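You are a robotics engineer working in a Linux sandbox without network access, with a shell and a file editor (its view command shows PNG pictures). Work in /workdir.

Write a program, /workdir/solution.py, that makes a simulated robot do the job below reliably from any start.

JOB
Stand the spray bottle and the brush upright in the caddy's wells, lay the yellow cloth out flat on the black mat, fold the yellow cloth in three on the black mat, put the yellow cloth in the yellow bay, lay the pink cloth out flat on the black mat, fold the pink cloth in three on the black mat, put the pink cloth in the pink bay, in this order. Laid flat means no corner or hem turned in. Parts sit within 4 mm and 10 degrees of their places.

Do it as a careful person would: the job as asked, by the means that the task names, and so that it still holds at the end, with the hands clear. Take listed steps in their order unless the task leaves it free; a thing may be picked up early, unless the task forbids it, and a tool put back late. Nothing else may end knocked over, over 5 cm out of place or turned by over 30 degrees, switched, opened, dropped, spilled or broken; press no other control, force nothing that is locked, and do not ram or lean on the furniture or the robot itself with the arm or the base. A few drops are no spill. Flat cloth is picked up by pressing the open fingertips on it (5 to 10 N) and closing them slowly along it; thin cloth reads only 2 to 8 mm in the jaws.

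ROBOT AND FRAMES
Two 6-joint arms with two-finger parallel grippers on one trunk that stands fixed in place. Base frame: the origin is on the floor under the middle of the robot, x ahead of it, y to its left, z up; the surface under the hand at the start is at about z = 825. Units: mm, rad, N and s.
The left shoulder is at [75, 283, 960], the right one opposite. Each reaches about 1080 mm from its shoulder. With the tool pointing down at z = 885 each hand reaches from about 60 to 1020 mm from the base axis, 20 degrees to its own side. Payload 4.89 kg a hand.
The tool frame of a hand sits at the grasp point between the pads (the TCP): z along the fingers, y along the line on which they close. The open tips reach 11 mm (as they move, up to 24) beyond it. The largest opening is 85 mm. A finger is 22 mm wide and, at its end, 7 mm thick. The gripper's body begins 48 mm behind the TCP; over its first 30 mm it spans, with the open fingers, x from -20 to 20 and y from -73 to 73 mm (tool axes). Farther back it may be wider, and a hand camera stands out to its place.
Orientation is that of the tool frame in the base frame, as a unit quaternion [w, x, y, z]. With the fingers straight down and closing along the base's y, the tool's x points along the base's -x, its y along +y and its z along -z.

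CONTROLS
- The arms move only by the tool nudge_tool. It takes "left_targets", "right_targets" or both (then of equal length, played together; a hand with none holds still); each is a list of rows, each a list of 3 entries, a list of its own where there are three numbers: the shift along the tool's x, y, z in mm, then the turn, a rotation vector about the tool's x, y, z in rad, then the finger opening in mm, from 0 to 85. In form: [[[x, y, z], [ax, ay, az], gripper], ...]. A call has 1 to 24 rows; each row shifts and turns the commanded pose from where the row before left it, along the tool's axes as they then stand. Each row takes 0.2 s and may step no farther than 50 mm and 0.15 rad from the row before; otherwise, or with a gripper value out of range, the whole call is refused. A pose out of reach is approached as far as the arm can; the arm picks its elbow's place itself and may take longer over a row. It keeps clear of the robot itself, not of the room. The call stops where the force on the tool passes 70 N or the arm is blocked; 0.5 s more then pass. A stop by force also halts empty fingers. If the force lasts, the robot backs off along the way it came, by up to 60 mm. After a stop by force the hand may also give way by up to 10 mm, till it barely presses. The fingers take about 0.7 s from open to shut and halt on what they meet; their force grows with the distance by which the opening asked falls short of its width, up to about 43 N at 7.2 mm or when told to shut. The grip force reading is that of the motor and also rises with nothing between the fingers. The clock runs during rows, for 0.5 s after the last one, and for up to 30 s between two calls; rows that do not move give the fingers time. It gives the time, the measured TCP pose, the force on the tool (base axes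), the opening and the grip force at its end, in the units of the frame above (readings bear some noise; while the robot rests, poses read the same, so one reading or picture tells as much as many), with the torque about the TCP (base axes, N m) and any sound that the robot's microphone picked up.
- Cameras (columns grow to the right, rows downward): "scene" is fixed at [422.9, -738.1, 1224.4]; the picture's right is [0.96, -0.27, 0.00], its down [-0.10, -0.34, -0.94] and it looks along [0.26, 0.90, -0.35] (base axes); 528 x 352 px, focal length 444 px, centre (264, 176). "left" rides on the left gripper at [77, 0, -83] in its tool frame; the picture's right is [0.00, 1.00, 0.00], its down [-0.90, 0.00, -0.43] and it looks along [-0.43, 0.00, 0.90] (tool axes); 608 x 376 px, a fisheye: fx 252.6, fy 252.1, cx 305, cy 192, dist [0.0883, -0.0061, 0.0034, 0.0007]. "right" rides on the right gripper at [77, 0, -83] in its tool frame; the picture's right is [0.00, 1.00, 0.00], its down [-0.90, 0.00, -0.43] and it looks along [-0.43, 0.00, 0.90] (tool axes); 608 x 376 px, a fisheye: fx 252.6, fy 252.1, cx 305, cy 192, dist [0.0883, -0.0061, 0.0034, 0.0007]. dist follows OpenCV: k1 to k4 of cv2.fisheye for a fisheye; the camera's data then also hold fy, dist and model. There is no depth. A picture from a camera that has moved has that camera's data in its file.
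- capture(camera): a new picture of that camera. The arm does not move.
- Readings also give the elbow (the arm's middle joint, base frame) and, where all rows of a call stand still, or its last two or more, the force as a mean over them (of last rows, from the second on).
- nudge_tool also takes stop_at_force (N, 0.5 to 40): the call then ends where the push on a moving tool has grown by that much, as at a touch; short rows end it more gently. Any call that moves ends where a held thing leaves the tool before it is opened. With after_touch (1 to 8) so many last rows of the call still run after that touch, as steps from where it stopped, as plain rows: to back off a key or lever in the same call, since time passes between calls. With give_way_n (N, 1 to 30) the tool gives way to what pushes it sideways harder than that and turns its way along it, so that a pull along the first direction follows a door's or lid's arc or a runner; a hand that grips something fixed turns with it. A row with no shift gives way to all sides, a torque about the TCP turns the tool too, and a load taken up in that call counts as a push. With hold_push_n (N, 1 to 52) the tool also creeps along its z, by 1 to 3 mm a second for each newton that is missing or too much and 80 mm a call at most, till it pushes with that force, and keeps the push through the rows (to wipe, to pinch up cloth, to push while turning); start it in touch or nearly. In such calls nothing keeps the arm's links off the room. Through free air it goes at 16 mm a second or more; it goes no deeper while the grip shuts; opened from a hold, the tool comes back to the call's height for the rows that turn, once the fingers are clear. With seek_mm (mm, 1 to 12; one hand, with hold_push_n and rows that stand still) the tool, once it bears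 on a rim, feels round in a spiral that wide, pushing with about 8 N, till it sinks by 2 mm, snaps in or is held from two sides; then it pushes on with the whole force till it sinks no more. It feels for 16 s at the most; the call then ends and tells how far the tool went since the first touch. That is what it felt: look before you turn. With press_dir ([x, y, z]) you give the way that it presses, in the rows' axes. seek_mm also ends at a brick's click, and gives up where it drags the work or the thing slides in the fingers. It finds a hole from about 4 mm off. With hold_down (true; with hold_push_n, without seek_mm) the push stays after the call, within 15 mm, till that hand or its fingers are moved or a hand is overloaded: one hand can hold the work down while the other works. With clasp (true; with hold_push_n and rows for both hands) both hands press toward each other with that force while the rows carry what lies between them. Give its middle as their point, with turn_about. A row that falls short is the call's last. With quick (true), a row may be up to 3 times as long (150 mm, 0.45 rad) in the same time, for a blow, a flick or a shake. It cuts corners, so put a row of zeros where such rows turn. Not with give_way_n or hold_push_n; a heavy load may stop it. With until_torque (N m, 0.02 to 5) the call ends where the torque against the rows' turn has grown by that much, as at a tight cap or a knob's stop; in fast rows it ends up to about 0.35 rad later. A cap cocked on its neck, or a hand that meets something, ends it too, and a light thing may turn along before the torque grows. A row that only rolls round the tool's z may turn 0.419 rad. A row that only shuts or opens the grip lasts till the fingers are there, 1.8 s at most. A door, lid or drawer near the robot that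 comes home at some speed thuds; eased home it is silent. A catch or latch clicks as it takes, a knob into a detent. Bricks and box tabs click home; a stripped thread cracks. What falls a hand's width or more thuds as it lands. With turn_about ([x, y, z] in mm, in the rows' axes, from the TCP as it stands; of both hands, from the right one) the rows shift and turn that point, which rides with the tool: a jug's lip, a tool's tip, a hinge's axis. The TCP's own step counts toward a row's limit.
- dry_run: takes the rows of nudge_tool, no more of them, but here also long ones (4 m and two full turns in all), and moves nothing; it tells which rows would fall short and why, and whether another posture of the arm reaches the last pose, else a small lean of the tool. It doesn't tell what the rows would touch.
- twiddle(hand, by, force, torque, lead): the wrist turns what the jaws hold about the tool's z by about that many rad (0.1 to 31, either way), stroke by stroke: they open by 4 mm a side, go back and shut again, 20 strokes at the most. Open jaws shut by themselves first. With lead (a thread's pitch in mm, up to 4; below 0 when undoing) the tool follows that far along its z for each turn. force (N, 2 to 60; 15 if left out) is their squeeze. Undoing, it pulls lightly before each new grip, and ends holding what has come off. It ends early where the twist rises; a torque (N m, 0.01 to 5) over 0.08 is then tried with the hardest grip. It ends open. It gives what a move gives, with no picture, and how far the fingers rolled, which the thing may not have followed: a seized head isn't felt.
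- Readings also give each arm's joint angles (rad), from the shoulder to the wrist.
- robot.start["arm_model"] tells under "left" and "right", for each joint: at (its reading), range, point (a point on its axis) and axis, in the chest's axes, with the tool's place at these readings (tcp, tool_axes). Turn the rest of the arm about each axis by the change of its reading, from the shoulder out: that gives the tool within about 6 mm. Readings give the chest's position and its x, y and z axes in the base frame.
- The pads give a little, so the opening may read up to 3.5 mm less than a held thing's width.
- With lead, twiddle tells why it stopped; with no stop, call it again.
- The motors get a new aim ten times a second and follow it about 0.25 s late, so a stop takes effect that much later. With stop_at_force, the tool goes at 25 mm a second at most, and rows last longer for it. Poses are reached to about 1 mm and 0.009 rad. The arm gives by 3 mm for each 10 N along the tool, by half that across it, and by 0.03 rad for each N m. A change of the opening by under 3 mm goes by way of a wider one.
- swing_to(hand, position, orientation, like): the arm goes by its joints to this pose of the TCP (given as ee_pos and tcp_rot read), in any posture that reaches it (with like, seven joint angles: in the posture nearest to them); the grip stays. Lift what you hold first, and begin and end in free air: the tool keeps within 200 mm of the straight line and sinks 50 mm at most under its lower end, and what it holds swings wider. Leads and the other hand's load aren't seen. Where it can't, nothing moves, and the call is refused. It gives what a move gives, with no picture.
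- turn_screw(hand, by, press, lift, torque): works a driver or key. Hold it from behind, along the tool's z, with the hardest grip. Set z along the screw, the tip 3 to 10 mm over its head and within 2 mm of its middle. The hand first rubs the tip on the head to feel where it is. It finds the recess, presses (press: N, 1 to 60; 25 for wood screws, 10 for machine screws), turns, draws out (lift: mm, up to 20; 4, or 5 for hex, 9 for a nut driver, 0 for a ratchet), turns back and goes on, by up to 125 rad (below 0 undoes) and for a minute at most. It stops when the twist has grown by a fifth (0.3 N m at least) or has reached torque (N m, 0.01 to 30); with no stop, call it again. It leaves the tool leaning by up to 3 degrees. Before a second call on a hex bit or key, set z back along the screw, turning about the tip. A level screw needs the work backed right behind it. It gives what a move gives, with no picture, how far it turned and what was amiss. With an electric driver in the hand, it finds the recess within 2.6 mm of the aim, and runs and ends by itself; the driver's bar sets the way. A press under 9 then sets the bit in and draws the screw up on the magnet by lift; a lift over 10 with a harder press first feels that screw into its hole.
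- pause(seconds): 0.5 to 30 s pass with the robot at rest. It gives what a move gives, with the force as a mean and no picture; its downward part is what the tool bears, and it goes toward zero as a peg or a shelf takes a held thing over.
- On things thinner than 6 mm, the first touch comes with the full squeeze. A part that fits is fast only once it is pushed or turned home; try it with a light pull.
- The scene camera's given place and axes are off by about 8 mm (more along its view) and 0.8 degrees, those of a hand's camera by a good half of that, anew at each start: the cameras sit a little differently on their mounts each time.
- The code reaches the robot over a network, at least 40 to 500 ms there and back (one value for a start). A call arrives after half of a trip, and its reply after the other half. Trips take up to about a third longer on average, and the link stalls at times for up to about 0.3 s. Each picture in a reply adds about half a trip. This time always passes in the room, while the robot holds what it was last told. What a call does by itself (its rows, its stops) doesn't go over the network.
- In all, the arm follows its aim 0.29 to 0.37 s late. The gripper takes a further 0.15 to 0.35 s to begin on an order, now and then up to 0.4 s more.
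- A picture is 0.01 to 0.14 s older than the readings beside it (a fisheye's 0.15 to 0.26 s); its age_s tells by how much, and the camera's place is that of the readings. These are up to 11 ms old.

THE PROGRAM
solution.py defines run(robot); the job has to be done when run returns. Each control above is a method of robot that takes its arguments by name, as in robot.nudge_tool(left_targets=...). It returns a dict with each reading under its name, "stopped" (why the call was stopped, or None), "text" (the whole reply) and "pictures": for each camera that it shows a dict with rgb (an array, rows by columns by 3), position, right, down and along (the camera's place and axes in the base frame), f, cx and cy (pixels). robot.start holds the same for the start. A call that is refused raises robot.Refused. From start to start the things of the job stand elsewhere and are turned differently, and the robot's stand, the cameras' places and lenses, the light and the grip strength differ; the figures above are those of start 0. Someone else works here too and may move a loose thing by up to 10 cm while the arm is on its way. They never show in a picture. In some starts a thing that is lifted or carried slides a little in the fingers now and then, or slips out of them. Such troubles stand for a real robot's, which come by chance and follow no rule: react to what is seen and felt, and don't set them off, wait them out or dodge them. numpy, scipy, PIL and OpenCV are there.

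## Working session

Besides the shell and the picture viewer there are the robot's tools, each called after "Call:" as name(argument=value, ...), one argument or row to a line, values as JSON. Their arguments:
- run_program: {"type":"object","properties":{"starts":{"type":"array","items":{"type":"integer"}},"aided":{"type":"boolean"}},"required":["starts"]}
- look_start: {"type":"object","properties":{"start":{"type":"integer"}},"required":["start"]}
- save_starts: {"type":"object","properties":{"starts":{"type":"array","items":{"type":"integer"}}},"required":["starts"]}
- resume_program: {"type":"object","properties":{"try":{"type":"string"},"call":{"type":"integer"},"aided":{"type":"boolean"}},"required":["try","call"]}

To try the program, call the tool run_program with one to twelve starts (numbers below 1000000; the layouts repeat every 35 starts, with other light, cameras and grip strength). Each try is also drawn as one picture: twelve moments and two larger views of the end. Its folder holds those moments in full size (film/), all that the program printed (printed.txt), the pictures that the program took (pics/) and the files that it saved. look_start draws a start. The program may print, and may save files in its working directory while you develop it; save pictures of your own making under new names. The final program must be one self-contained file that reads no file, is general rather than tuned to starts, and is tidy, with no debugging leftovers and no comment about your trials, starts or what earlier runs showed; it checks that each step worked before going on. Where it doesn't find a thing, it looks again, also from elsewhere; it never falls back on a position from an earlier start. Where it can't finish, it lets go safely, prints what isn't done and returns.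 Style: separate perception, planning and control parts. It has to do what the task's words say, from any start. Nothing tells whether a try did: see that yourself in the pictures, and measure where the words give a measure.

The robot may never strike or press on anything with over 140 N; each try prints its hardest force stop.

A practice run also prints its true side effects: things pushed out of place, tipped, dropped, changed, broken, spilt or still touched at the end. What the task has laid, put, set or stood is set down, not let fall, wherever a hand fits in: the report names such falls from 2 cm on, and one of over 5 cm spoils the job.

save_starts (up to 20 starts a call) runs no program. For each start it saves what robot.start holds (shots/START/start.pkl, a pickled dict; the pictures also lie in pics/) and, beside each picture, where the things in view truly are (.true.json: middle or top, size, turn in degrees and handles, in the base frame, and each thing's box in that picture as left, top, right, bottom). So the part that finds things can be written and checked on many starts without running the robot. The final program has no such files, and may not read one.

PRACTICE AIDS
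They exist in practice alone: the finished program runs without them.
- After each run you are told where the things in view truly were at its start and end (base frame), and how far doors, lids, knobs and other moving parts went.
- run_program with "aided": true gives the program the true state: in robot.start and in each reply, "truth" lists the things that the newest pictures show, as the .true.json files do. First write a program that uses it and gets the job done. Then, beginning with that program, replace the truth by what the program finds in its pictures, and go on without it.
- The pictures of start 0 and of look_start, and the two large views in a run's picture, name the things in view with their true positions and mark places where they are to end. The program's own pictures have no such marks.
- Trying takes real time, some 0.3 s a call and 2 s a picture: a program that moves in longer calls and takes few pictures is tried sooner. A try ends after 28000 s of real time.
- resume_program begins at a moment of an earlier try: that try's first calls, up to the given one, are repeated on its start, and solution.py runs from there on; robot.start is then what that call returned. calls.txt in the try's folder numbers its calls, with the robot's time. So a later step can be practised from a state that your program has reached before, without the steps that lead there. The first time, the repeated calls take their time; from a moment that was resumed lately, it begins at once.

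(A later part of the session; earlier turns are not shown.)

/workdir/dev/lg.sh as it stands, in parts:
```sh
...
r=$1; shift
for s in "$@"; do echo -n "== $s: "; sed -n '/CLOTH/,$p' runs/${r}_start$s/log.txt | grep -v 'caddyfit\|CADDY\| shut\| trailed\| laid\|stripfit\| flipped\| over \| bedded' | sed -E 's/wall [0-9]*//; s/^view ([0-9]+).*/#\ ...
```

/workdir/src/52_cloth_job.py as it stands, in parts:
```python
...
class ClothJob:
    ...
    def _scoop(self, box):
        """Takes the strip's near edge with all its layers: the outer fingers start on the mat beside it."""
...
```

View /tmp/a.png

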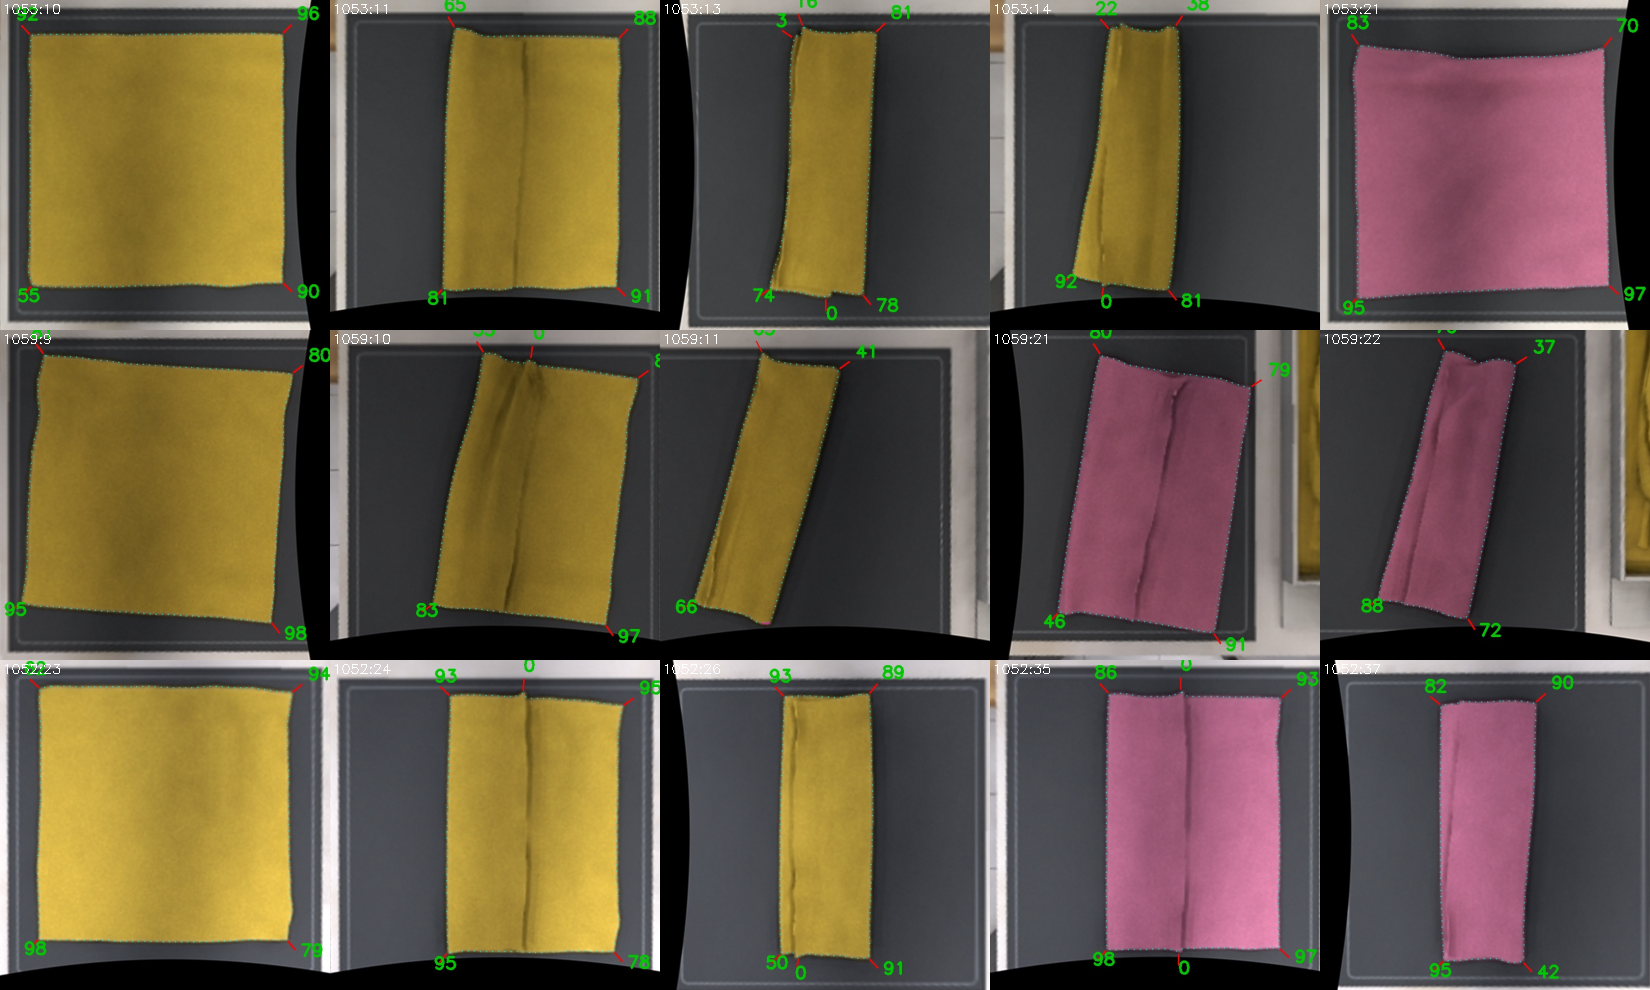

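```bash
cd /workdir; grep -h -A2 '^STRIP' runs/017_*/log.txt | grep -v '^--\| shut' | sed -E 's/wall.*//; s/ pinched t [0-9.]+//' | paste - - | sort | awk '{printf "%s | ", $0} END {print ""}'; python3 - <<'E'
import cv2,glob,numpy as np
ims=[]
for s in (1052,1053,1059):
    for f in sorted(glob.glob(f'runs/017_start{s}/s*_scoop.jpg'))[:6]:
        im=cv2.imread(f)[60:270,30:270]; im=cv2.resize(im,None,fx=1.1,fy=1.1); cv2.putText(im,f'{s} '+f.split('/')[-1][:5],(2,13),0,0.45,(255,255,255),1); ims.append(im)
while len(ims)%6: ims.append(0*ims[0])
cv2.imwrite('/tmp/a.png',np.vstack([np.hstack(ims[k:k+6]) for k in range(0,len(ims),6)]))
E
```

```text
STRIP 24.0 0.04	 l w1.5 r w1.7  | STRIP 24.0 0.04	 l w1.6 r w1.8  | STRIP 24.0 0.04	 l w1.6 r w1.9  | STRIP 24.0 0.04	 l w1.9 r w1.6  | STRIP 24.0 0.04	 l w1.9 r w2.5  | STRIP 24.0 0.04	 l w2.0 r w2.6  | STRIP 24.0 0.04	 l w2.2 r w0.1  | STRIP 24.0 0.04	 l w2.4 r w0.0  | STRIP 24.0 0.04	 l w2.4 r w0.2  | STRIP 24.0 0.04	 l w2.5 r w0.0  | STRIP 24.0 0.04	 l w3.4 r w1.9  | STRIP 24.0 0.04	 l w3.6 r w0.6  | STRIP 24.0 0.12	  !! SHORT stopped in row 2 (right hand): the held thing left the tool; the commanded pose is now the measured one ('left', array([585., 134., 847.]), -131, array([585.14, 133.18, 842.47]), -131) ('right', array([456., -18., 847.]), 49, array([456.51, -19.13, 844.76]), 49) 0.0, 1.0]] | STRIP 24.0 0.12	  !! SHORT stopped in row 3 (right hand): the held thing left the tool; the commanded pose is now the measured one ('left', array([582., 160., 847.]), -132, array([582.19, 160.28, 841.59]), -132) ('right', array([447.,  19., 847.]), 48, array([447.26,  18.28, 841.17]), 48) 0.0, 1.0]] | STRIP 24.0 0.12	 l w1.2 r w2.3  | STRIP 24.0 0.12	 l w1.4 r w1.7  | STRIP 24.0 0.12	 l w1.8 r w1.7  | STRIP 24.0 0.12	 l w2.1 r w2.3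  | STRIP 24.0 0.12	 l w2.7 r w3.0  | STRIP 24.0 0.12	 l w4.3 r w3.2  | STRIP 30.0 0.04	 l w1.3 r w2.2  | STRIP 30.0 0.04	 l w1.9 r w2.4  | STRIP 30.0 0.04	 l w3.7 r w1.6  | STRIP 30.0 0.12	 l w3.1 r w3.9  | STRIP 36.0 0.04	 l w3.1 r w3.7  | STRIP 36.0 0.04	 l w3.3 r w4.0  | STRIP 36.0 0.04	 l w3.3 r w4.1  | STRIP 36.0 0.04	 l w3.5 r w2.4  | STRIP 36.0 0.04	 l w3.9 r w2.7  | STRIP 36.0 0.04	 l w4.3 r w3.2  | STRIP 36.0 0.12	 l w3.1 r w6.9  | STRIP 36.0 0.12	 l w3.2 r w2.1  | STRIP 36.0 0.12	 l w3.3 r w2.2  | STRIP 36.0 0.12	 l w3.5 r w3.1  | STRIP 36.0 0.12	 l w3.6 r w2.1  | STRIP 36.0 0.12	 l w5.9 r w3.1  | STRIP 36.0 0.12	 l w6.4 r w7.4  | 
```

View /tmp/a.png

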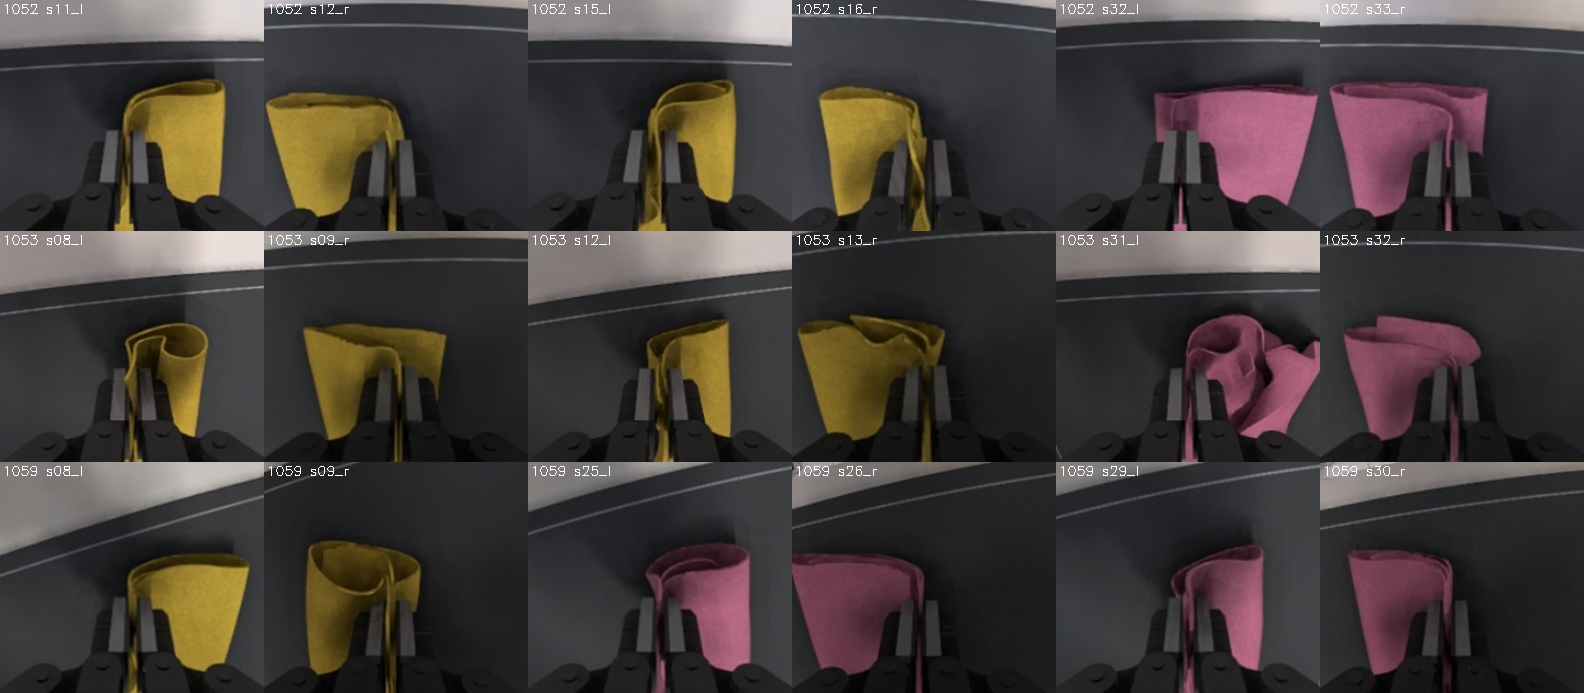

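```bash
cd /workdir; grep -B3 -A6 NUDGE runs/017_start1052/log.txt | cut -c1-150; awk '$1>448 && $1<462' runs/017_start1052/follow.txt | cut -c1-200; cat dev/fake.py
```

```text
CADDY [ 774.9 -152.7  829. ] -45.02
   stripfit [ 11.78   0.24  75.66 247.76   0.56] 0.78 0.7152777777777778
INBAY (array([11.8,  0.2]), array([ 76., 248.]), np.float64(0.3))
NUDGE
   caddyfit grow -0.47 {'p-10': (1.1, 53), 'p0-1': (0.0, 20), 'p01': (-0.0, 20), 'p10': (0.4, 53), 'y-10': (-0.4, 53), 'y0-1': (-0.4, 20), 'y01': (-0.
CADDY [ 775.  -153.3  829. ] -44.98
   stripfit [ 11.3   -0.19  76.32 248.83  -0.01] 0.98 0.9513888888888888
INBAY (array([11.3, -0.2]), array([ 76., 249.]), np.float64(-0.0))
DONE yellow t 466.3 wall 1145
CLOTH pink
449.1 left err [ 0.8 -0.1  2. ] askew 0.004 laststep 6 F [-0.8 -1.   0.4] {'stop_at_force': 10.0} False
449.1 right err [0.7 0.9 0.9] askew 0.011 laststep 6 F [-1.6 -0.4 -0.1] {'stop_at_force': 10.0} False
450.4 left err [ 0.   0.  -0.1] askew 0.004 laststep -1 F [ 0.1 -0.3 -0.1] {} False
450.4 right err [0.7 0.9 0.8] askew 0.011 laststep -1 F [-0.8  0.6 -0.1] {} False
452.4 left err [-0.6 -0.2 -0.6] askew 0.004 laststep 7 F [ 0.2  0.3 -0.6] {} False
452.4 right err [0.6 0.6 0.1] askew 0.011 laststep 8 F [ 0.8  0.1 -0.3] {} False
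453.5 left err [-0.7 -0.3 -2.5] askew 0.004 laststep 22 F [-0.4 -0.2 -0.4] {} False
453.5 right err [0.5 0.  0.1] askew 0.011 laststep 22 F [-0.4  0.2  0. ] {} False
457.5 right err [-0.4  1.4  1.3] askew 0.008 laststep 0 F [ 0.5 -0.5  0.3] {} False
457.5 left err [-0.1  0.6  2.5] askew 0.004 laststep 0 F [0.4 0.5 0. ] {} False
460.0 right err [ 1.3 -0.9  0. ] askew 0.008 laststep 33 F [ 0.8 -0.2  0.2] {} False
461.2 right err [-1.1  0.8 -0.8] askew 0.007 laststep 14 F [ 0.3 -0.5 -0.1] {} False
"""Runs solution.py against a kinematic stand-in, with pictures redrawn from a flat drawing, to catch plain bugs."""
import sys, pickle, os, glob, json
exec(open('/workdir/solution.py').read())
class Fake:
    class Refused(Exception): pass
    def __init__(s, start, states):
        s.start = pickle.load(open('/workdir/shots/%d/start.pkl' % start, 'rb')); s.r = {k: v for k, v in s.start.items() if k != 'pictures'}
        s.p = {h: np.array(s.r[h + '_ee_pos'], float) for h in HANDS}; s.R = {h: Rotation.from_quat([0, 1, 0, 0]).as_matrix() for h in HANDS}
        T = {t['name']: t for c in ('scene', 'left', 'right') for t in json.load(open(f'/workdir/shots/{start}/pics/000_{c}.true.json'))['things']}
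        s.r['stopped'] = None; s.r['text'] = ''; s.calls = 0; s.states = states; s.M = Frame(T['black mat']['top'], deg(-45)); s.C = Frame(s.M.world((302, 27.6), 2), deg(-45))
        s.things = {th.name: [np.r_[T[n]['centre'][:2], 825.], UP.copy()] for th, n in ((BOTTLE, 'screen spray bottle'), (BRUSH, 'dusting brush'))}; s.held = None
        s.pinkat = s.M.local(T['pink cloth']['centre'])[:2]; s.worst = 99
        s.start = dict(s.start); s.start['pictures'] = {h: s.capture(h, s.start)['pictures'][h] for h in HANDS}
    def floor(s, p):
        for th in THINGS:
            if norm((s.C.world(th.well) - p)[:2]) < 2.5: return 829.
            if norm((s.C.world(th.well) - p)[:2]) < 25: return 853.5
        return 827. if np.abs(s.M.local(p)[:2]).max() < 153 else 825.
    def nudge_tool(s, **k):
        s.calls += 1; n = None; s.r['stopped'] = None
        if k.get('stop_at_force') == 1.2:
            m = int(max(1, (215 - norm(s.p[LEFT] - s.p[RIGHT])) / 6)); k = {x: v[:m] for x, v in k.items() if 'targets' in x}; s.r['stopped'] = 'as much as was asked'
        for h in HANDS:
            rows = k.get(h + '_targets')
            if not rows: continue
            assert len(rows) <= 24 and n in (None, len(rows)); n = len(rows)
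            for d, t, g in rows:
                assert norm(d) <= 50 and norm(t) <= 0.15 and 0 <= g <= 85, (d, t, g)
                s.p[h] = s.p[h] + s.R[h] @ d; s.R[h] = s.R[h] @ Rotation.from_rotvec(t).as_matrix()
                y, l = yaw_and_lean(s.R[h])
                tip = s.p[h] + 24 * s.R[h][:, 2]; st = norm(wrist(h, tip, l)[1] - SHOULDER[h])
                if st > 800: log('  !! REACH', h, s.M.local(tip).round(), round(st))
                if k.get('stop_at_force') == 1.2 and len([1 for x in HANDS if k.get(x + '_targets')]) == 2 and h == RIGHT and norm(s.p[LEFT] - s.p[RIGHT]) > 200: break
                for th in THINGS:
                    f, a = s.things[th.name]
                    if h == LEFT and s.held and s.held[0] is th:
                        f, a = s.things[th.name] = [s.p[h] + s.R[h] @ s.held[1], s.R[h] @ s.held[2]]
                        if g > th.width:
                            s.held = None
                            if f[2] > s.floor(f) + 15: s.things[th.name] = [np.r_[f[:2], s.floor(f) + th.width / 2], np.r_[direction(f[0]), 0]]
                            else: s.things[th.name] = [np.r_[f[:2], s.floor(f)], UP.copy()]
                        elif k.get('stop_at_force') and f[2] < s.floor(f): s.r['stopped'] = 'as much as was asked'
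                    elif h == LEFT and g < th.width and norm(np.cross(tip - f, a)) < 12 and 10 < (tip - f) @ a < th.length:
                        f = f - s.R[h][:, 1] * ((f - tip) @ s.R[h][:, 1]); s.held = (th, s.R[h].T @ (f - s.p[h]), s.R[h].T @ a)
                    else:
                        c, r = hand_balls(h, Pose(tip, y, g, l)); tc, tr = thing_balls(th, f, a)
                        gap = (norm(c[:, None] - tc) - r[:, None] - tr).min()
                        if gap < -3 and norm(np.cross(tip - f, a)) > 15: log('  !! HIT', h, th.name, round(gap), s.M.local(tip).round())
                if s.r['stopped'] and k.get('stop_at_force'): break
            x, y, z, w = Rotation.from_matrix(s.R[h]).as_quat()
            s.r[h + '_ee_pos'] = s.p[h].round(1).tolist(); s.r[h + '_tcp_rot'] = [w, x, y, z]
            s.r[h + '_gripper_width'] = s.held[0].width - 2 if s.held and h == LEFT else max(g, 2.5 if 'STRIP' not in open('log.txt').read().split('CLOTH')[-1] else 5.0)
        s.r['t'] += 0.2 * n + 0.5
        return dict(s.r)
    def pause(s, seconds): return dict(s.r)
    def capture(s, camera, start=None):
        h = camera; pic = dict(s.start['pictures'][h]); R = s.R[h]
        pic.update(position=s.p[h] + R @ [77, 0, -83], right=R @ [0, 1, 0], down=R @ unit([-0.9, 0, -0.43]), along=R @ unit([-0.43, 0, 0.9]))
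        v = View(pic, h, 85); px = np.stack(np.meshgrid(np.arange(608), np.arange(376)), -1)
        ray = v.ray(px); on = lambda F, hh: F.local(v.place + ray * (F.origin[2] + hh - v.place[2]) / ray[..., 2:])[..., :2]
        q = on(s.M, 0); img = np.full((376, 608, 3), 200, np.uint8); img[(np.abs(q) < 153).all(-1)] = 55
        RGB = {'yellow': (190, 150, 30), 'pink': (190, 90, 130)}
        c0, c1, c2 = on(s.C, 0), on(s.C, 22), on(s.C, 24.5)
        for name, b in BAYS.items(): img[(np.abs(c0 - b) < BAY_SIZE / 2).all(-1) & (np.abs(c1 - b) < BAY_SIZE / 2).all(-1)] = RGB[name]
        for th in THINGS: img[norm(c2 - th.well) < th.bore / 2] = 110
        for name, poly in s.states(s).items():
            top = np.zeros((2400, 2400), np.uint8); cv2.fillPoly(top, [np.int32(np.array(poly, float) * 2 + 1000)], 1)
            i = np.clip(q * 2 + 1000, 0, 2399).astype(int); img[top[i[..., 1], i[..., 0]] > 0] = RGB[name] if s.M.local(s.C.origin)[0] - 122 > np.mean(poly, 0)[0] or np.mean(poly, 0)[1] > 200 else np.array(RGB[name]) * 1.15
        for th in sorted(THINGS, key=lambda th: -norm(s.things[th.name][0] - v.place)):
            f, a = s.things[th.name]; ac = unit(np.cross(a, [.6, 0, .8])); ring = direction(np.arange(0, 6.28, .2)).T @ np.array([ac, np.cross(a, ac)])
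            for lo, hi, r, sh in sorted(th.parts, key=lambda p: -abs((p[0] + p[1]) / 2 - (v.place - f) @ a)):
                pts = v.project(np.concatenate([f + e * a + r * ring for e in (lo, hi)]))
                cv2.fillConvexPoly(img, cv2.convexHull(np.int32(pts * 16)), {BLUE: (40, 80, 160), DARK: (35, 35, 35), PALE: (190, 190, 190)}[sh], cv2.LINE_AA, 4)
        pic['rgb'] = cv2.GaussianBlur(img, (0, 0), 0.7); return {'pictures': {h: pic}}
def states(s):
    parts = (open('log.txt').read() if os.path.exists('log.txt') else '').split('CLOTH')[1:] + ['', '']
    def one(t, heap, bay):
        if ' over' in t: return np.array([(-41, -123), (41, -123), (41, 123), (-41, 123)]) + (302, 27.6) + BAYS[bay]
        if t.count(' flipped') == 2: return [(-41, -123), (41, -123), (41, 123), (-41, 123)]
        if t.count(' flipped') == 1: return np.array([(-41, -123), (123, -123), (123, 123), (-41, 123)]) * (-1 if 'SIDE 1' in t else 1, 1)
        if t.count('taut') > 2 and t.count('UNROLL') > 2: return [(-123, -123), (123, -123), (123, 123), (-123, 123)]
        if t.count('taut') > 1: return [(-123, -123), (100, -123), (123, -100), (123, 123), (-123, 123)]
        if 'taut' in t: return [(-100, 190), (-100, -130), (74, 30)]
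        if 'trailed' in t: return [(-10, 275), (-60, 130), (-60, 60), (0, 0), (60, 60), (60, 130)]
        return heap
    heap = np.array([(-103, 268), (-50, 235), (50, 235), (70, 330), (-75, 320)])
    return {'yellow': one(parts[0], heap, 'yellow'), 'pink': one(parts[1], heap - (0, 290) + s.pinkat, 'pink')}
if __name__ == '__main__':
    d = '/tmp/f%s' % sys.argv[1]; os.makedirs(d, exist_ok=True); os.chdir(d); os.system('rm -f *; touch log.txt')
    f = Fake(int(sys.argv[1]), states)
    if len(sys.argv) > 2: variant = lambda r: int(sys.argv[2])
    run(f); print(sys.argv[1:], 'calls', f.calls, 't', round(f.r['t']), [(f.C.local(p).round(1)) for p, a in f.things.values()], [l.strip() for l in open('log.txt') if '!!' in l or 'FAIL' in l][:4])
```

```bash
cd /workdir; for s in 1051 1052 1053 1055 1059 1061 1063 1066 1069 1073 1078 1083; do echo -n "== $s: "; sed -n '1,/CLOTH/p' runs/017_start$s/log.txt | grep -v 'caddyfit\|CADDY\|CAL\|wellfit' | sed -E 's/wall [0-9]*//; s/array|np.float64//g; s/ +/ /g' | cut -c1-90 | tr '\n' ';' | cut -c1-1100; echo; done
```

```text
== 1051: cal t 21.5 ; inwell spray bottle [0. 0.] 0.0; spot spray bottle (([700.2, 170.8, 825. ]), ([0., 0., 1.]), np.float32(0.21)); spot brush (([612. , 263.9, 825. ]), ([0., 0., 1.]), np.float32(0.68)); spot spray bottle (([707.2, 159.6, 825. ]), ([0., 0., 1.]), np.float32(0.77)); spot brush (([610.8, 262.6, 825. ]), ([0., 0., 1.]), np.float32(0.6));PICK spray bottle [707.2 159.6 825. ] [ 0. -50. -40.]; near [707.7 160.6 825. ] 0.78; near [708.3 160.6 825. ] 0.83; shut t 57.9 l w33.9 ; ahead -1.2 [708.3 160.7 825. ]; carried t 62.5 l w33.2 ; miss [-0.2 0.7 0.2]; lowered [ 0.4 -1. 2.6] [0.5 0.1 0.5] stopped in row 21 (left hand): the force on the tool; sunk [ 0.6 -1. 2.6] [-0.6 -0.3 0.8]; inwell spray bottle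 [0.5 1.5] 0.55;DONE spray bottle t 80.0 ; inwell brush [0. 0.] 0.0; spot spray bottle (([621.7, 300. , 825. ]), ([0., 0., 1.]), np.float32(0.13)); spot brush (([611.9, 263.5, 825. ]), ([0., 0., 1.]), np.float32(0.66));PICK brush [611.9 263.5 825. ] [-30. 100. 100.]; near [608.9 263.5 825. ] 0.77; near [608.5 263.4 825. ] 0.9; shut t 106.4 l w16.1 ; ahead -0.2 [608.7 263.3 825. ]; carrie

== 1052: cal t 20.1 ; inwell spray bottle [0. 0.] 0.0; spot spray bottle (([639.4, 229. , 825. ]), ([0., 0., 1.]), np.float32(0.62)); spot brush (([820.1, 332. , 825. ]), ([0., 0., 1.]), np.float32(0.77));PICK spray bottle [639.4 229. 825. ] [ 0. -10. -40.]; near [639.4 229.5 825. ] 0.75; near [639.3 229.7 825. ] 0.75; shut t 49.0 l w33.1 ; ahead 0.3 [639.4 229.5 825. ]; carried t 54.2 l w33.1 ; miss [-0.6 -0.2 0.5]; lowered [0.1 0.2 2.2] [-0.3 0.8 0.6] stopped in row 21 (left hand): the force on the tool; sunk [0.1 0.2 2.2] [-0.8 0.1 0.7]; inwell spray bottle [0.5 0. ] 0.59;DONE spray bottle t 71.1 ; inwell brush [0. 0.] 0.0; spot spray bottle (([818. , 325.6, 825. ]), ([0., 0., 1.]), np.float32(0.21)); spot brush (([820.6, 332.3, 825. ]), ([0., 0., 1.]), np.float32(0.78));PICK brush [820.6 332.3 825. ] [-30. 100. 100.]; near [820.6 332.3 825. ] 0.76; near [820.3 331.8 825. ] 0.86; shut t 95.1 l w16.4 ; ahead 2.6 [820.3 332.3 825. ]; carried t 102.5 l w16.4 ; miss [ 0.7 1.3 -1. ]; lowered [-0.4 0.5 25.6] [-0.2 0.3 -1.3] stopped in row 9 (left hand): the force on the to; pushed {} [-0.8 0.6 1

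== 1053: cal t 21.2 ; inwell spray bottle [0. 0.] 0.0; spot spray bottle (([645.6, 226.7, 825. ]), ([0., 0., 1.]), np.float32(0.65)); spot brush (([801.3, 296.3, 825. ]), ([0., 0., 1.]), np.float32(0.77));PICK spray bottle [645.6 226.7 825. ] [ 0. 0. -40.]; near [645.6 226.7 825. ] 0.72; near [645.7 226.6 825. ] 0.8; shut t 54.1 l w33.2 ; ahead -0.5 [645.6 226.6 825. ]; carried t 59.6 l w33.2 ; miss [ 0.5 0.4 -0.2]; lowered [ 0.3 -0.1 24.4] [ 0.2 -1.1 -0.9] stopped in row 10 (left hand): the force on the; pushed {} [ 0. -0.2 -0.4] [1.4 2. 2.8]; inwell spray bottle [0.5 0. ] 0.55;DONE spray bottle t 76.9 ; inwell brush [0. 0.] 0.0; spot spray bottle (([905.8, 296.5, 842. ]), ([-1., 0., 0.]), np.float32(0.22)); spot brush (([801.9, 296.5, 825. ]), ([0., 0., 1.]), np.float32(0.75));PICK brush [801.9 296.5 825. ] [-30. 60. 100.]; near [801.9 296.5 825. ] 0.7; near [801.6 296.5 825. ] 0.86; shut t 102.3 l w16.1 ; ahead -0.5 [801.8 296.5 825. ]; carried t 110.4 l w16.1 ; miss [0.2 0.2 0.1]; lowered [0.3 0.3 1. ] [-0.1 -0.3 1.6] stopped in row 21 (left hand): the force on the too; inwell brush [-1.5

== 1055: cal t 19.8 ; inwell spray bottle [0. 0.] 0.0; spot spray bottle (([715.2, 139.3, 825. ]), ([0., 0., 1.]), np.float32(0.18)); spot brush (([719.6, 143.9, 832.5]), ([ 0.54, -0.84, 0. ]), np.float32(0.43)); spot spray bottle (([715.4, 141.1, 825. ]), ([0., 0., 1.]), np.float32(0.74)); spot brush (([674.1, 359.5, 825. ]), ([0., 0., 1.]), np.float32(0.76));PICK spray bottle [715.4 141.1 825. ] [ 0. -30. -40.]; near [715.9 142.6 825. ] 0.74; near [716.9 142.6 825. ] 0.79; shut t 52.6 l w33.9 ; ahead -0.9 [716.6 142.8 825. ]; carried t 57.0 l w33.9 ; miss [ 0. 0.4 -0.6]; lowered [ 1.1 0.2 -0.5] [-1.2 0.6 -0.1] stopped in row 21 (left hand): the force on the t; inwell spray bottle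 [0.5 1.5] 0.64;DONE spray bottle t 71.8 ; inwell brush [0. 0.] 0.0; spot spray bottle None; spot brush None; spot spray bottle (([632.4, 332.8, 825. ]), ([0., 0., 1.]), np.float32(0.17)); spot brush (([674.4, 359. , 825. ]), ([0., 0., 1.]), np.float32(0.75));PICK brush [674.4 359. 825. ] [-30. 100. 100.]; near [675.9 360. 825. ] 0.65; near [674.1 360.4 825. ] 0.86; shut t 97.6 l w16.1 ; ahead 1.6 [674.5 360.3 825. 

== 1059: cal t 19.8 ; inwell spray bottle [0. 0.] 0.0; spot spray bottle (([705.7, 159.5, 825. ]), ([0., 0., 1.]), np.float32(0.31)); spot brush (([638.4, 285.8, 825. ]), ([0., 0., 1.]), np.float32(0.46)); spot spray bottle (([708.4, 161.1, 825. ]), ([0., 0., 1.]), np.float32(0.7)); spot brush (([637.1, 284. , 825. ]), ([0., 0., 1.]), np.float32(0.62));PICK spray bottle [708.4 161.1 825. ] [ 0. -90. -40.]; near [709.4 161.6 825. ] 0.64; near [710. 161.7 825. ] 0.7; shut t 53.2 l w33.6 ; ahead 1.7 [710. 161.7 825. ]; carried t 58.2 l w33.6 ; miss [ 1.3 -0.9 0.7]; lowered [-0.4 -0.3 25.9] [ 0.6 0.9 -0.1] stopped in row 10 (left hand): the force on the ; pushed {} [-0.3 -0.5 3.9] [ 1.5 3.1 -0.3]; sunk [-0.3 -0.6 1.1] [0.4 0.4 0.8]; inwell spray bottle [0. 0.] 0.6;DONE spray bottle t 75.7 ; inwell brush [0. 0.] 0.0; spot spray bottle (([636. , 317.6, 825. ]), ([0., 0., 1.]), np.float32(0.06)); spot brush (([638.1, 285.7, 825. ]), ([0., 0., 1.]), np.float32(0.46)); spot spray bottle (([599.3, 277. , 825. ]), ([0., 0., 1.]), np.float32(0.12)); spot brush (([637. , 284.3, 825. ]), ([0., 0., 1.]), np

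== 1061: cal t 21.0 ; inwell spray bottle [0. 0.] 0.0; spot spray bottle (([637.7, 267.7, 825. ]), ([0., 0., 1.]), np.float32(0.6)); spot brush (([776.3, 318. , 825. ]), ([0., 0., 1.]), np.float32(0.75));PICK spray bottle [637.7 267.7 825. ] [-20. 70. 70.]; near [636.7 266.7 825. ] 0.7; near [636. 266.3 825. ] 0.82; shut t 53.3 l w33.6 ; ahead -1.4 [636. 266.5 825. ]; carried t 58.9 l w33.6 ; miss [ 0.1 -0.4 -0.5]; lowered [-0.6 0.2 -0.2] [-0.1 -0.4 0.8] stopped in row 21 (left hand): the force on the t; inwell spray bottle [0.5 1. ] 0.62;DONE spray bottle t 75.2 ; inwell brush [0. 0.] 0.0; spot spray bottle (([741.7, 323.1, 825. ]), ([0., 0., 1.]), np.float32(0.15)); spot brush (([775.4, 318.2, 825. ]), ([0., 0., 1.]), np.float32(0.73));PICK brush [775.4 318.2 825. ] [-42. 110. 110.]; near [775.4 317.2 825. ] 0.67; near [775.7 318.2 825. ] 0.91; shut t 102.7 l w15.5 ; ahead 1.6 [775.6 317.8 825. ]; carried t 110.7 l w15.5 ; miss [ 1. -1. 0.1]; lowered [-0.6 -0.2 24.5] [0.6 0.4 0. ] stopped in row 10 (left hand): the force on the to; pushed {} [-0.3 0.4 6.4] [0.6 3.2 0.6]; sunk [-0.3 0.4 -0.8

== 1063: cal t 20.4 ; inwell spray bottle [0. 0.] 0.0; spot spray bottle (([624.9, 275.5, 825. ]), ([0., 0., 1.]), np.float32(0.44)); spot brush (([848.7, 311.2, 825. ]), ([0., 0., 1.]), np.float32(0.5)); spot spray bottle (([623.6, 273.6, 825. ]), ([0., 0., 1.]), np.float32(0.6)); spot brush (([846.3, 311.5, 825. ]), ([0., 0., 1.]), np.float32(0.75));PICK spray bottle [623.6 273.6 825. ] [ 0. -20. -40.]; near [625.1 274.1 825. ] 0.75; near [625.6 275.1 825. ] 0.76; shut t 53.6 l w33.9 ; ahead -0.1 [625.3 274.9 825. ]; carried t 59.0 l w33.9 ; miss [ 1.1 -0.1 -0.9]; lowered [ 0.6 0.7 26.7] [-1.1 0.8 -0.5] stopped in row 9 (left hand): the force on the to; pushed {} [ 0.2 0.4 26.4]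 [-3.3 3.8 6.3]; !! SHORT stopped in row 4 (left hand): it sank and bears again, or is held from two sides;stopped in row 4 (left hand): it sank and bears again, or is held from two sides; the comm; pushed {'seek_mm': 4.0} [0.6 1.5 2.2] [-0.1 1. -0.7]; sunk [0.6 1.5 2.2] [-0.9 -0.2 1.4]; inwell spray bottle [ 1.5 -0.5] 0.6;DONE spray bottle t 82.9 ; inwell brush [0. 0.] 0.0; spot spray bottle (([846.8, 312.3, 825. ])

== 1066: cal t 19.5 ; inwell spray bottle [0. 0.] 0.0; spot spray bottle (([657.4, 271.2, 825. ]), ([0., 0., 1.]), np.float32(0.51)); spot brush (([656.4, 222.5, 825. ]), ([0., 0., 1.]), np.float32(0.61)); spot spray bottle (([655.8, 270.1, 825. ]), ([0., 0., 1.]), np.float32(0.58)); spot brush (([680.5, 368.9, 825. ]), ([0., 0., 1.]), np.float32(0.72));PICK spray bottle [655.8 270.1 825. ] [ 0. -40. -40.]; near [656.8 271.1 825. ] 0.71; near [657.2 272. 825. ] 0.73; shut t 52.4 l w34.0 ; ahead -2.1 [657.1 271.5 825. ]; carried t 57.3 l w34.0 ; miss [ 1. -0.3 -0.5]; lowered [-0.4 0.6 24.9] [-0.3 1.3 -0.7] stopped in row 9 (left hand): the force on the to; pushed {} [-0.6 0.6 0.8] [0.2 2.9 2.8]; inwell spray bottle [1. 0.] 0.44; spot spray bottle None; spot brush None; spot spray bottle (([644. , 347.4, 825. ]), ([0., 0., 1.]), np.float32(0.16)); spot brush (([680.9, 370.2, 825. ]), ([0., 0., 1.]), np.float32(0.73)); spot spray bottle (([701.4, 405.6, 825. ]), ([0., 0., 1.]), np.float32(0.09)); spot brush (([682.6, 371.4, 825. ]), ([0., 0., 1.]), np.float32(0.5)); spot spray bottle (([ 661.5, 

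== 1069: cal t 20.3 ; inwell spray bottle [0. 0.] 0.0; spot spray bottle (([595. , 283.3, 825. ]), ([0., 0., 1.]), np.float32(0.52)); spot brush (([576.3, 248.8, 825. ]), ([0., 0., 1.]), np.float32(0.56)); spot spray bottle (([594.1, 282.7, 825. ]), ([0., 0., 1.]), np.float32(0.62)); spot brush (([648.4, 343.9, 825. ]), ([0., 0., 1.]), np.float32(0.81));PICK spray bottle [594.1 282.7 825. ] [ 0. -20. -40.]; near [594.6 283.2 825. ] 0.8; near [595.1 283.7 825. ] 0.73; shut t 54.3 l w33.5 ; ahead -0.1 [595. 283.4 825. ]; carried t 59.9 l w33.5 ; miss [-0.8 -0.3 -0.3]; lowered [ 0.7 0.1 24.8] [-0.8 1.5 0.3] stopped in row 9 (left hand): the force on the too; pushed {} [0.4 0.5 3.3] [-0.1 1. -0.7]; sunk [0.6 0.4 0. ] [ 0.2 0.4 -0.1]; inwell spray bottle [ 1. -0.5] 0.6;DONE spray bottle t 77.8 ; inwell brush [0. 0.] 0.0; spot spray bottle None; spot brush None; spot spray bottle (([547.6, 445.6, 842. ]), ([ 0.75, -0.66, 0. ]), np.float32(0.55)); spot brush (([648. , 343.8, 825. ]), ([0., 0., 1.]), np.float32(0.78));PICK brush [648. 343.8 825. ] [-30. 100. 100.]; near [649. 343.3 825. ] 0.62; near 

== 1073: cal t 20.4 ; inwell spray bottle [0. 0.] 0.0; spot spray bottle (([722.9, 159.6, 825. ]), ([0., 0., 1.]), np.float32(0.67)); spot brush None; spot spray bottle (([723.4, 161.9, 825. ]), ([0., 0., 1.]), np.float32(0.73)); spot brush (([645.6, 318.3, 825. ]), ([0., 0., 1.]), np.float32(0.72));PICK spray bottle [723.4 161.9 825. ] [ 0. -100. -40.]; near [724.4 160.9 825. ] 0.58; near [725.2 161. 825. ] 0.65; shut t 54.8 l w33.3 ; ahead -2.0 [725.1 161.1 825. ]; carried t 60.1 l w33.3 ; miss [-0.5 1.5 0.6]; lowered [-0.2 -0.2 19.3] [ 0.5 0.2 -1.8] stopped in row 13 (left hand): the force on the ; sunk [ 0.9 -0.3 1.5] [ 0.6 -0.2 0.1]; inwell spray bottle [0.5 0.5] 0.61;DONE spray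 bottle t 76.7 ; inwell brush [0. 0.] 0.0; spot spray bottle None; spot brush None; spot spray bottle (([607.6, 301.5, 825. ]), ([0., 0., 1.]), np.float32(0.16)); spot brush (([645.4, 318.2, 825. ]), ([0., 0., 1.]), np.float32(0.76));PICK brush [645.4 318.2 825. ] [-30. 130. 100.]; near [645.9 316.7 825. ] 0.47; near [644.4 317.6 825. ] 0.88; shut t 105.0 l w15.9 ; ahead 1.7 [644.8 317.1 825. ]; carried t 112.7 l 

== 1078: cal t 22.4 ; inwell spray bottle [0. 0.] 0.0; spot spray bottle (([708.7, 247.9, 825. ]), ([0., 0., 1.]), np.float32(0.62)); spot brush (([693.4, 308.7, 825. ]), ([0., 0., 1.]), np.float32(0.64));PICK spray bottle [708.7 247.9 825. ] [-20. 80. 80.]; near [707.7 246.9 825. ] 0.7; near [707.4 247.3 825. ] 0.81; shut t 58.4 l w33.7 ; ahead -0.4 [707.4 247.1 825. ]; !! SHORT stopped in row 8 (left hand): the held thing left the tool; the commanded pose i;stopped in row 8 (left hand): the held thing left the tool; the commanded pose is now the ; carried t 60.9 l w0.0 ; inwell spray bottle [0. 0.] 0.0; spot spray bottle (([708.3, 242.1, 825. ]), ([0., 0., 1.]), np.float32(0.66)); spot brush (([694.1, 308.7, 825. ]), ([0., 0., 1.]), np.float32(0.61));PICK spray bottle [708.3 242.1 825. ] [-20. 70. 80.]; near [707.8 242.1 825. ] 0.71; near [707.1 242.3 825. ] 0.81; shut t 97.4 l w34.0 ; ahead 0.0 [707.4 242.1 825. ]; carried t 102.8 l w33.3 ; miss [ 0.6 -1.1 0.4]; lowered [-0. -0.9 3.3] [ 0.9 0.3 -0.5] stopped in row 21 (left hand): the force on the to; sunk [ 0. -0.6 -1.2] [0.9 1.6 2.4]; in

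== 1083: cal t 20.0 ; inwell spray bottle [0. 0.] 0.0; spot spray bottle (([630.2, 238.6, 825. ]), ([0., 0., 1.]), np.float32(0.64)); spot brush None; spot spray bottle (([629.8, 237.8, 825. ]), ([0., 0., 1.]), np.float32(0.61)); spot brush (([671.1, 334. , 825. ]), ([0., 0., 1.]), np.float32(0.81));PICK spray bottle [629.8 237.8 825. ] [ 0. -20. -40.]; near [630.3 238.8 825. ] 0.73; near [630.4 239.3 825. ] 0.8; shut t 52.6 l w34.2 ; ahead -1.0 [630.4 239. 825. ]; carried t 57.9 l w34.2 ; miss [ 1.2 -0.8 1. ]; lowered [-1.3 0.4 27.3] [ 1.9 -0.1 -0.1] stopped in row 9 (left hand): the force on the t; pushed {} [-0.2 0.7 15.5] [ 2. 1.5 -0.4]; sunk [-0.6 0.6 1.5] [ 0.9 -0.4 0.8]; inwell spray bottle [0. 1.] 0.63;DONE spray bottle t 77.2 ; inwell brush [0. 0.] 0.0; spot spray bottle None; spot brush None; spot spray bottle (([628.8, 314.1, 825. ]), ([0., 0., 1.]), np.float32(0.19)); spot brush (([671., 334., 825.]), ([0., 0., 1.]), np.float32(0.81));PICK brush [671. 334. 825.] [-30. 110. 100.]; near [671. 335. 825.] 0.61; near [669.3 334.8 825. ] 0.87; shut t 103.7 l w16.3 ; ahead 1.6 [669.6 334
```

```bash
cd /workdir; awk '$1>461 && $1<467' runs/017_start1052/follow.txt | cut -c1-150; grep hold_push runs/017_start1053/follow.txt | grep "3.0" | sed -n '20,50p' | cut -c1-95
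```

```text
461.2 right err [-1.1  0.8 -0.8] askew 0.007 laststep 14 F [ 0.3 -0.5 -0.1] {} False
462.9 right err [-0.6 -0.9 -6.2] askew 0.007 laststep 6 F [ 0.9 -0.9  0.3] {'hold_push_n': 3.0, 'press_dir': [0.0, 0.0, 1.0]} False
464.1 right err [-0.1  0.2  0. ] askew 0.007 laststep 13 F [-0.2  0.2  0.5] {} False
466.3 right err [-0.1 -0.4 -0.7] askew 0.008 laststep 0 F [-0.3  0.   0.1] {} False
466.3 left err [-0.7 -0.3 -0.4] askew 0.003 laststep 0 F [-0.6 -0.3  0. ] {} False
497.2 left err [-0.8  0.  -1.6] askew 0.002 laststep 6 F [-0.9 -1.7  3.4] {'hold_push_n': 3.0} 
497.2 right err [ 1.5  1.2 -2.5] askew 0.010 laststep 3 F [0.9 1.4 3.2] {'hold_push_n': 3.0} Fa
510.0 left err [ 1.  -0.7 -2.5] askew 0.006 laststep 4 F [0.8 0.  2.6] {'hold_push_n': 3.0} Fal
510.0 right err [ 0.1  0.9 -2.7] askew 0.006 laststep 5 F [1.  2.  5.3] {'hold_push_n': 3.0} Fa
522.8 left err [-1.1 -0.  -1.6] askew 0.003 laststep 5 F [-0.7  0.2  2.4] {'hold_push_n': 3.0} 
522.8 right err [ 0.6  1.3 -2.6] askew 0.005 laststep 2 F [1.1 1.4 5. ] {'hold_push_n': 3.0} Fa
535.6 left err [ 2.2 -0.2 -2.6] askew 0.004 laststep 3 F [ 2.4 -0.4  5.6] {'hold_push_n': 3.0} 
535.6 right err [-0.   2.4 -2.4] askew 0.003 laststep 4 F [-0.2  1.   2.8] {'hold_push_n': 3.0}
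548.5 left err [ 0.5 -1.1 -1.6] askew 0.005 laststep 5 F [ 0.  -1.4  2.8] {'hold_push_n': 3.0} 
548.5 right err [ 0.6 -0.1 -0.7] askew 0.005 laststep 0 F [0.2 0.3 2.9] {'hold_push_n': 3.0} Fa
579.0 left err [-1.2  0.7 -1.3] askew 0.005 laststep 4 F [-0.9  0.9  3.7] {'hold_push_n': 3.0} 
579.0 right err [-0.8  0.8 -1.1] askew 0.006 laststep 4 F [-0.4 -0.1  2.6] {'hold_push_n': 3.0}
582.8 left err [ 0.2 -0.4  0.3] askew 0.008 laststep 0 F [-1.   0.8  3.5] {'hold_push_n': 3.0} 
582.8 right err [ 0.4  0.3 -0.1] askew 0.011 laststep 0 F [-0.7  0.4  4.1] {'hold_push_n': 3.0}
600.0 left err [ 0.6 -0.4 -2.7] askew 0.003 laststep 3 F [0.9 0.1 4.2] {'hold_push_n': 3.0} Fal
600.0 right err [-0.   0.5 -2.7] askew 0.006 laststep 5 F [0.6 0.9 3.5] {'hold_push_n': 3.0} Fa
616.0 left err [-0.9 -0.7 -1.8] askew 0.004 laststep 6 F [-0.8 -1.   5.7] {'hold_push_n': 3.0} 
616.0 right err [ 0.1  0.8 -2.5] askew 0.005 laststep 0 F [-0.4 -0.3  4.4] {'hold_push_n': 3.0}
631.5 left err [ 1.5 -1.3 -2.5] askew 0.004 laststep 2 F [ 1.  -0.3  2. ] {'hold_push_n': 3.0} 
631.5 right err [ 0.5  0.3 -1.8] askew 0.007 laststep 4 F [0.5 1.1 2.7] {'hold_push_n': 3.0} Fa
647.4 left err [ 0.8 -0.1 -1.8] askew 0.004 laststep 5 F [-1.4 -1.2  4.1] {'hold_push_n': 3.0} 
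647.4 right err [-0.  -0.7 -2.5] askew 0.004 laststep 0 F [-0.5 -1.4  5.5] {'hold_push_n': 3.0}
663.7 left err [-0.1  0.1 -1.4] askew 0.004 laststep 0 F [0.1 0.4 3.5] {'hold_push_n': 3.0} Fal
663.7 right err [-0.2  0.6 -2.6] askew 0.006 laststep 4 F [-2.1  0.   4.1] {'hold_push_n': 3.0}
679.3 left err [-0.2 -0.5 -2.5] askew 0.003 laststep 2 F [ 1.2 -0.5  2.4] {'hold_push_n': 3.0} 
679.3 right err [ 0.7  0.3 -2.7] askew 0.008 laststep 4 F [0.1 2.2 4.8] {'hold_push_n': 3.0} Fa
764.6 left err [ 0.1 -1.  -5.1] askew 0.002 laststep 4 F [ 0.4 -0.9  0.7] {'hold_push_n': 3.0} 
764.6 right err [1.  0.2 1.2] askew 0.005 laststep 4 F [-0.1 -0.9  2. ] {'hold_push_n': 3.0} Fa
768.4 left err [-0.1 -0.1 -1.3] askew 0.003 laststep 0 F [ 0.1 -0.2  2.5] {'hold_push_n': 3.0} 
768.4 right err [-0.7 -0.7 -5.9] askew 0.007 laststep 0 F [ 0.8 -0.4  2.5] {'hold_push_n': 3.0}
820.0 right err [ 0.8  0.3 -6.7] askew 0.007 laststep 3 F [ 0.1 -1.6  1.9] {'hold_push_n': 3.0,
```

```bash
cd /workdir; cp -r src old/src4; cat dev/ed.py; python3 - <<'E'
exec(open('dev/ed.py').read())
E
```

```text
def sub(f, *pairs):
    s=open(f).read()
    for a,b in zip(pairs[::2],pairs[1::2]):
        assert a in s, (f,a)
        s=s.replace(a,b)
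    open(f,'w').write(s)
def cut(f,a,b,new):
    s=open(f).read(); i=s.index(a); j=s.index(b,i) if b else len(s); open(f,'w').write(s[:i]+new+s[j:])
```

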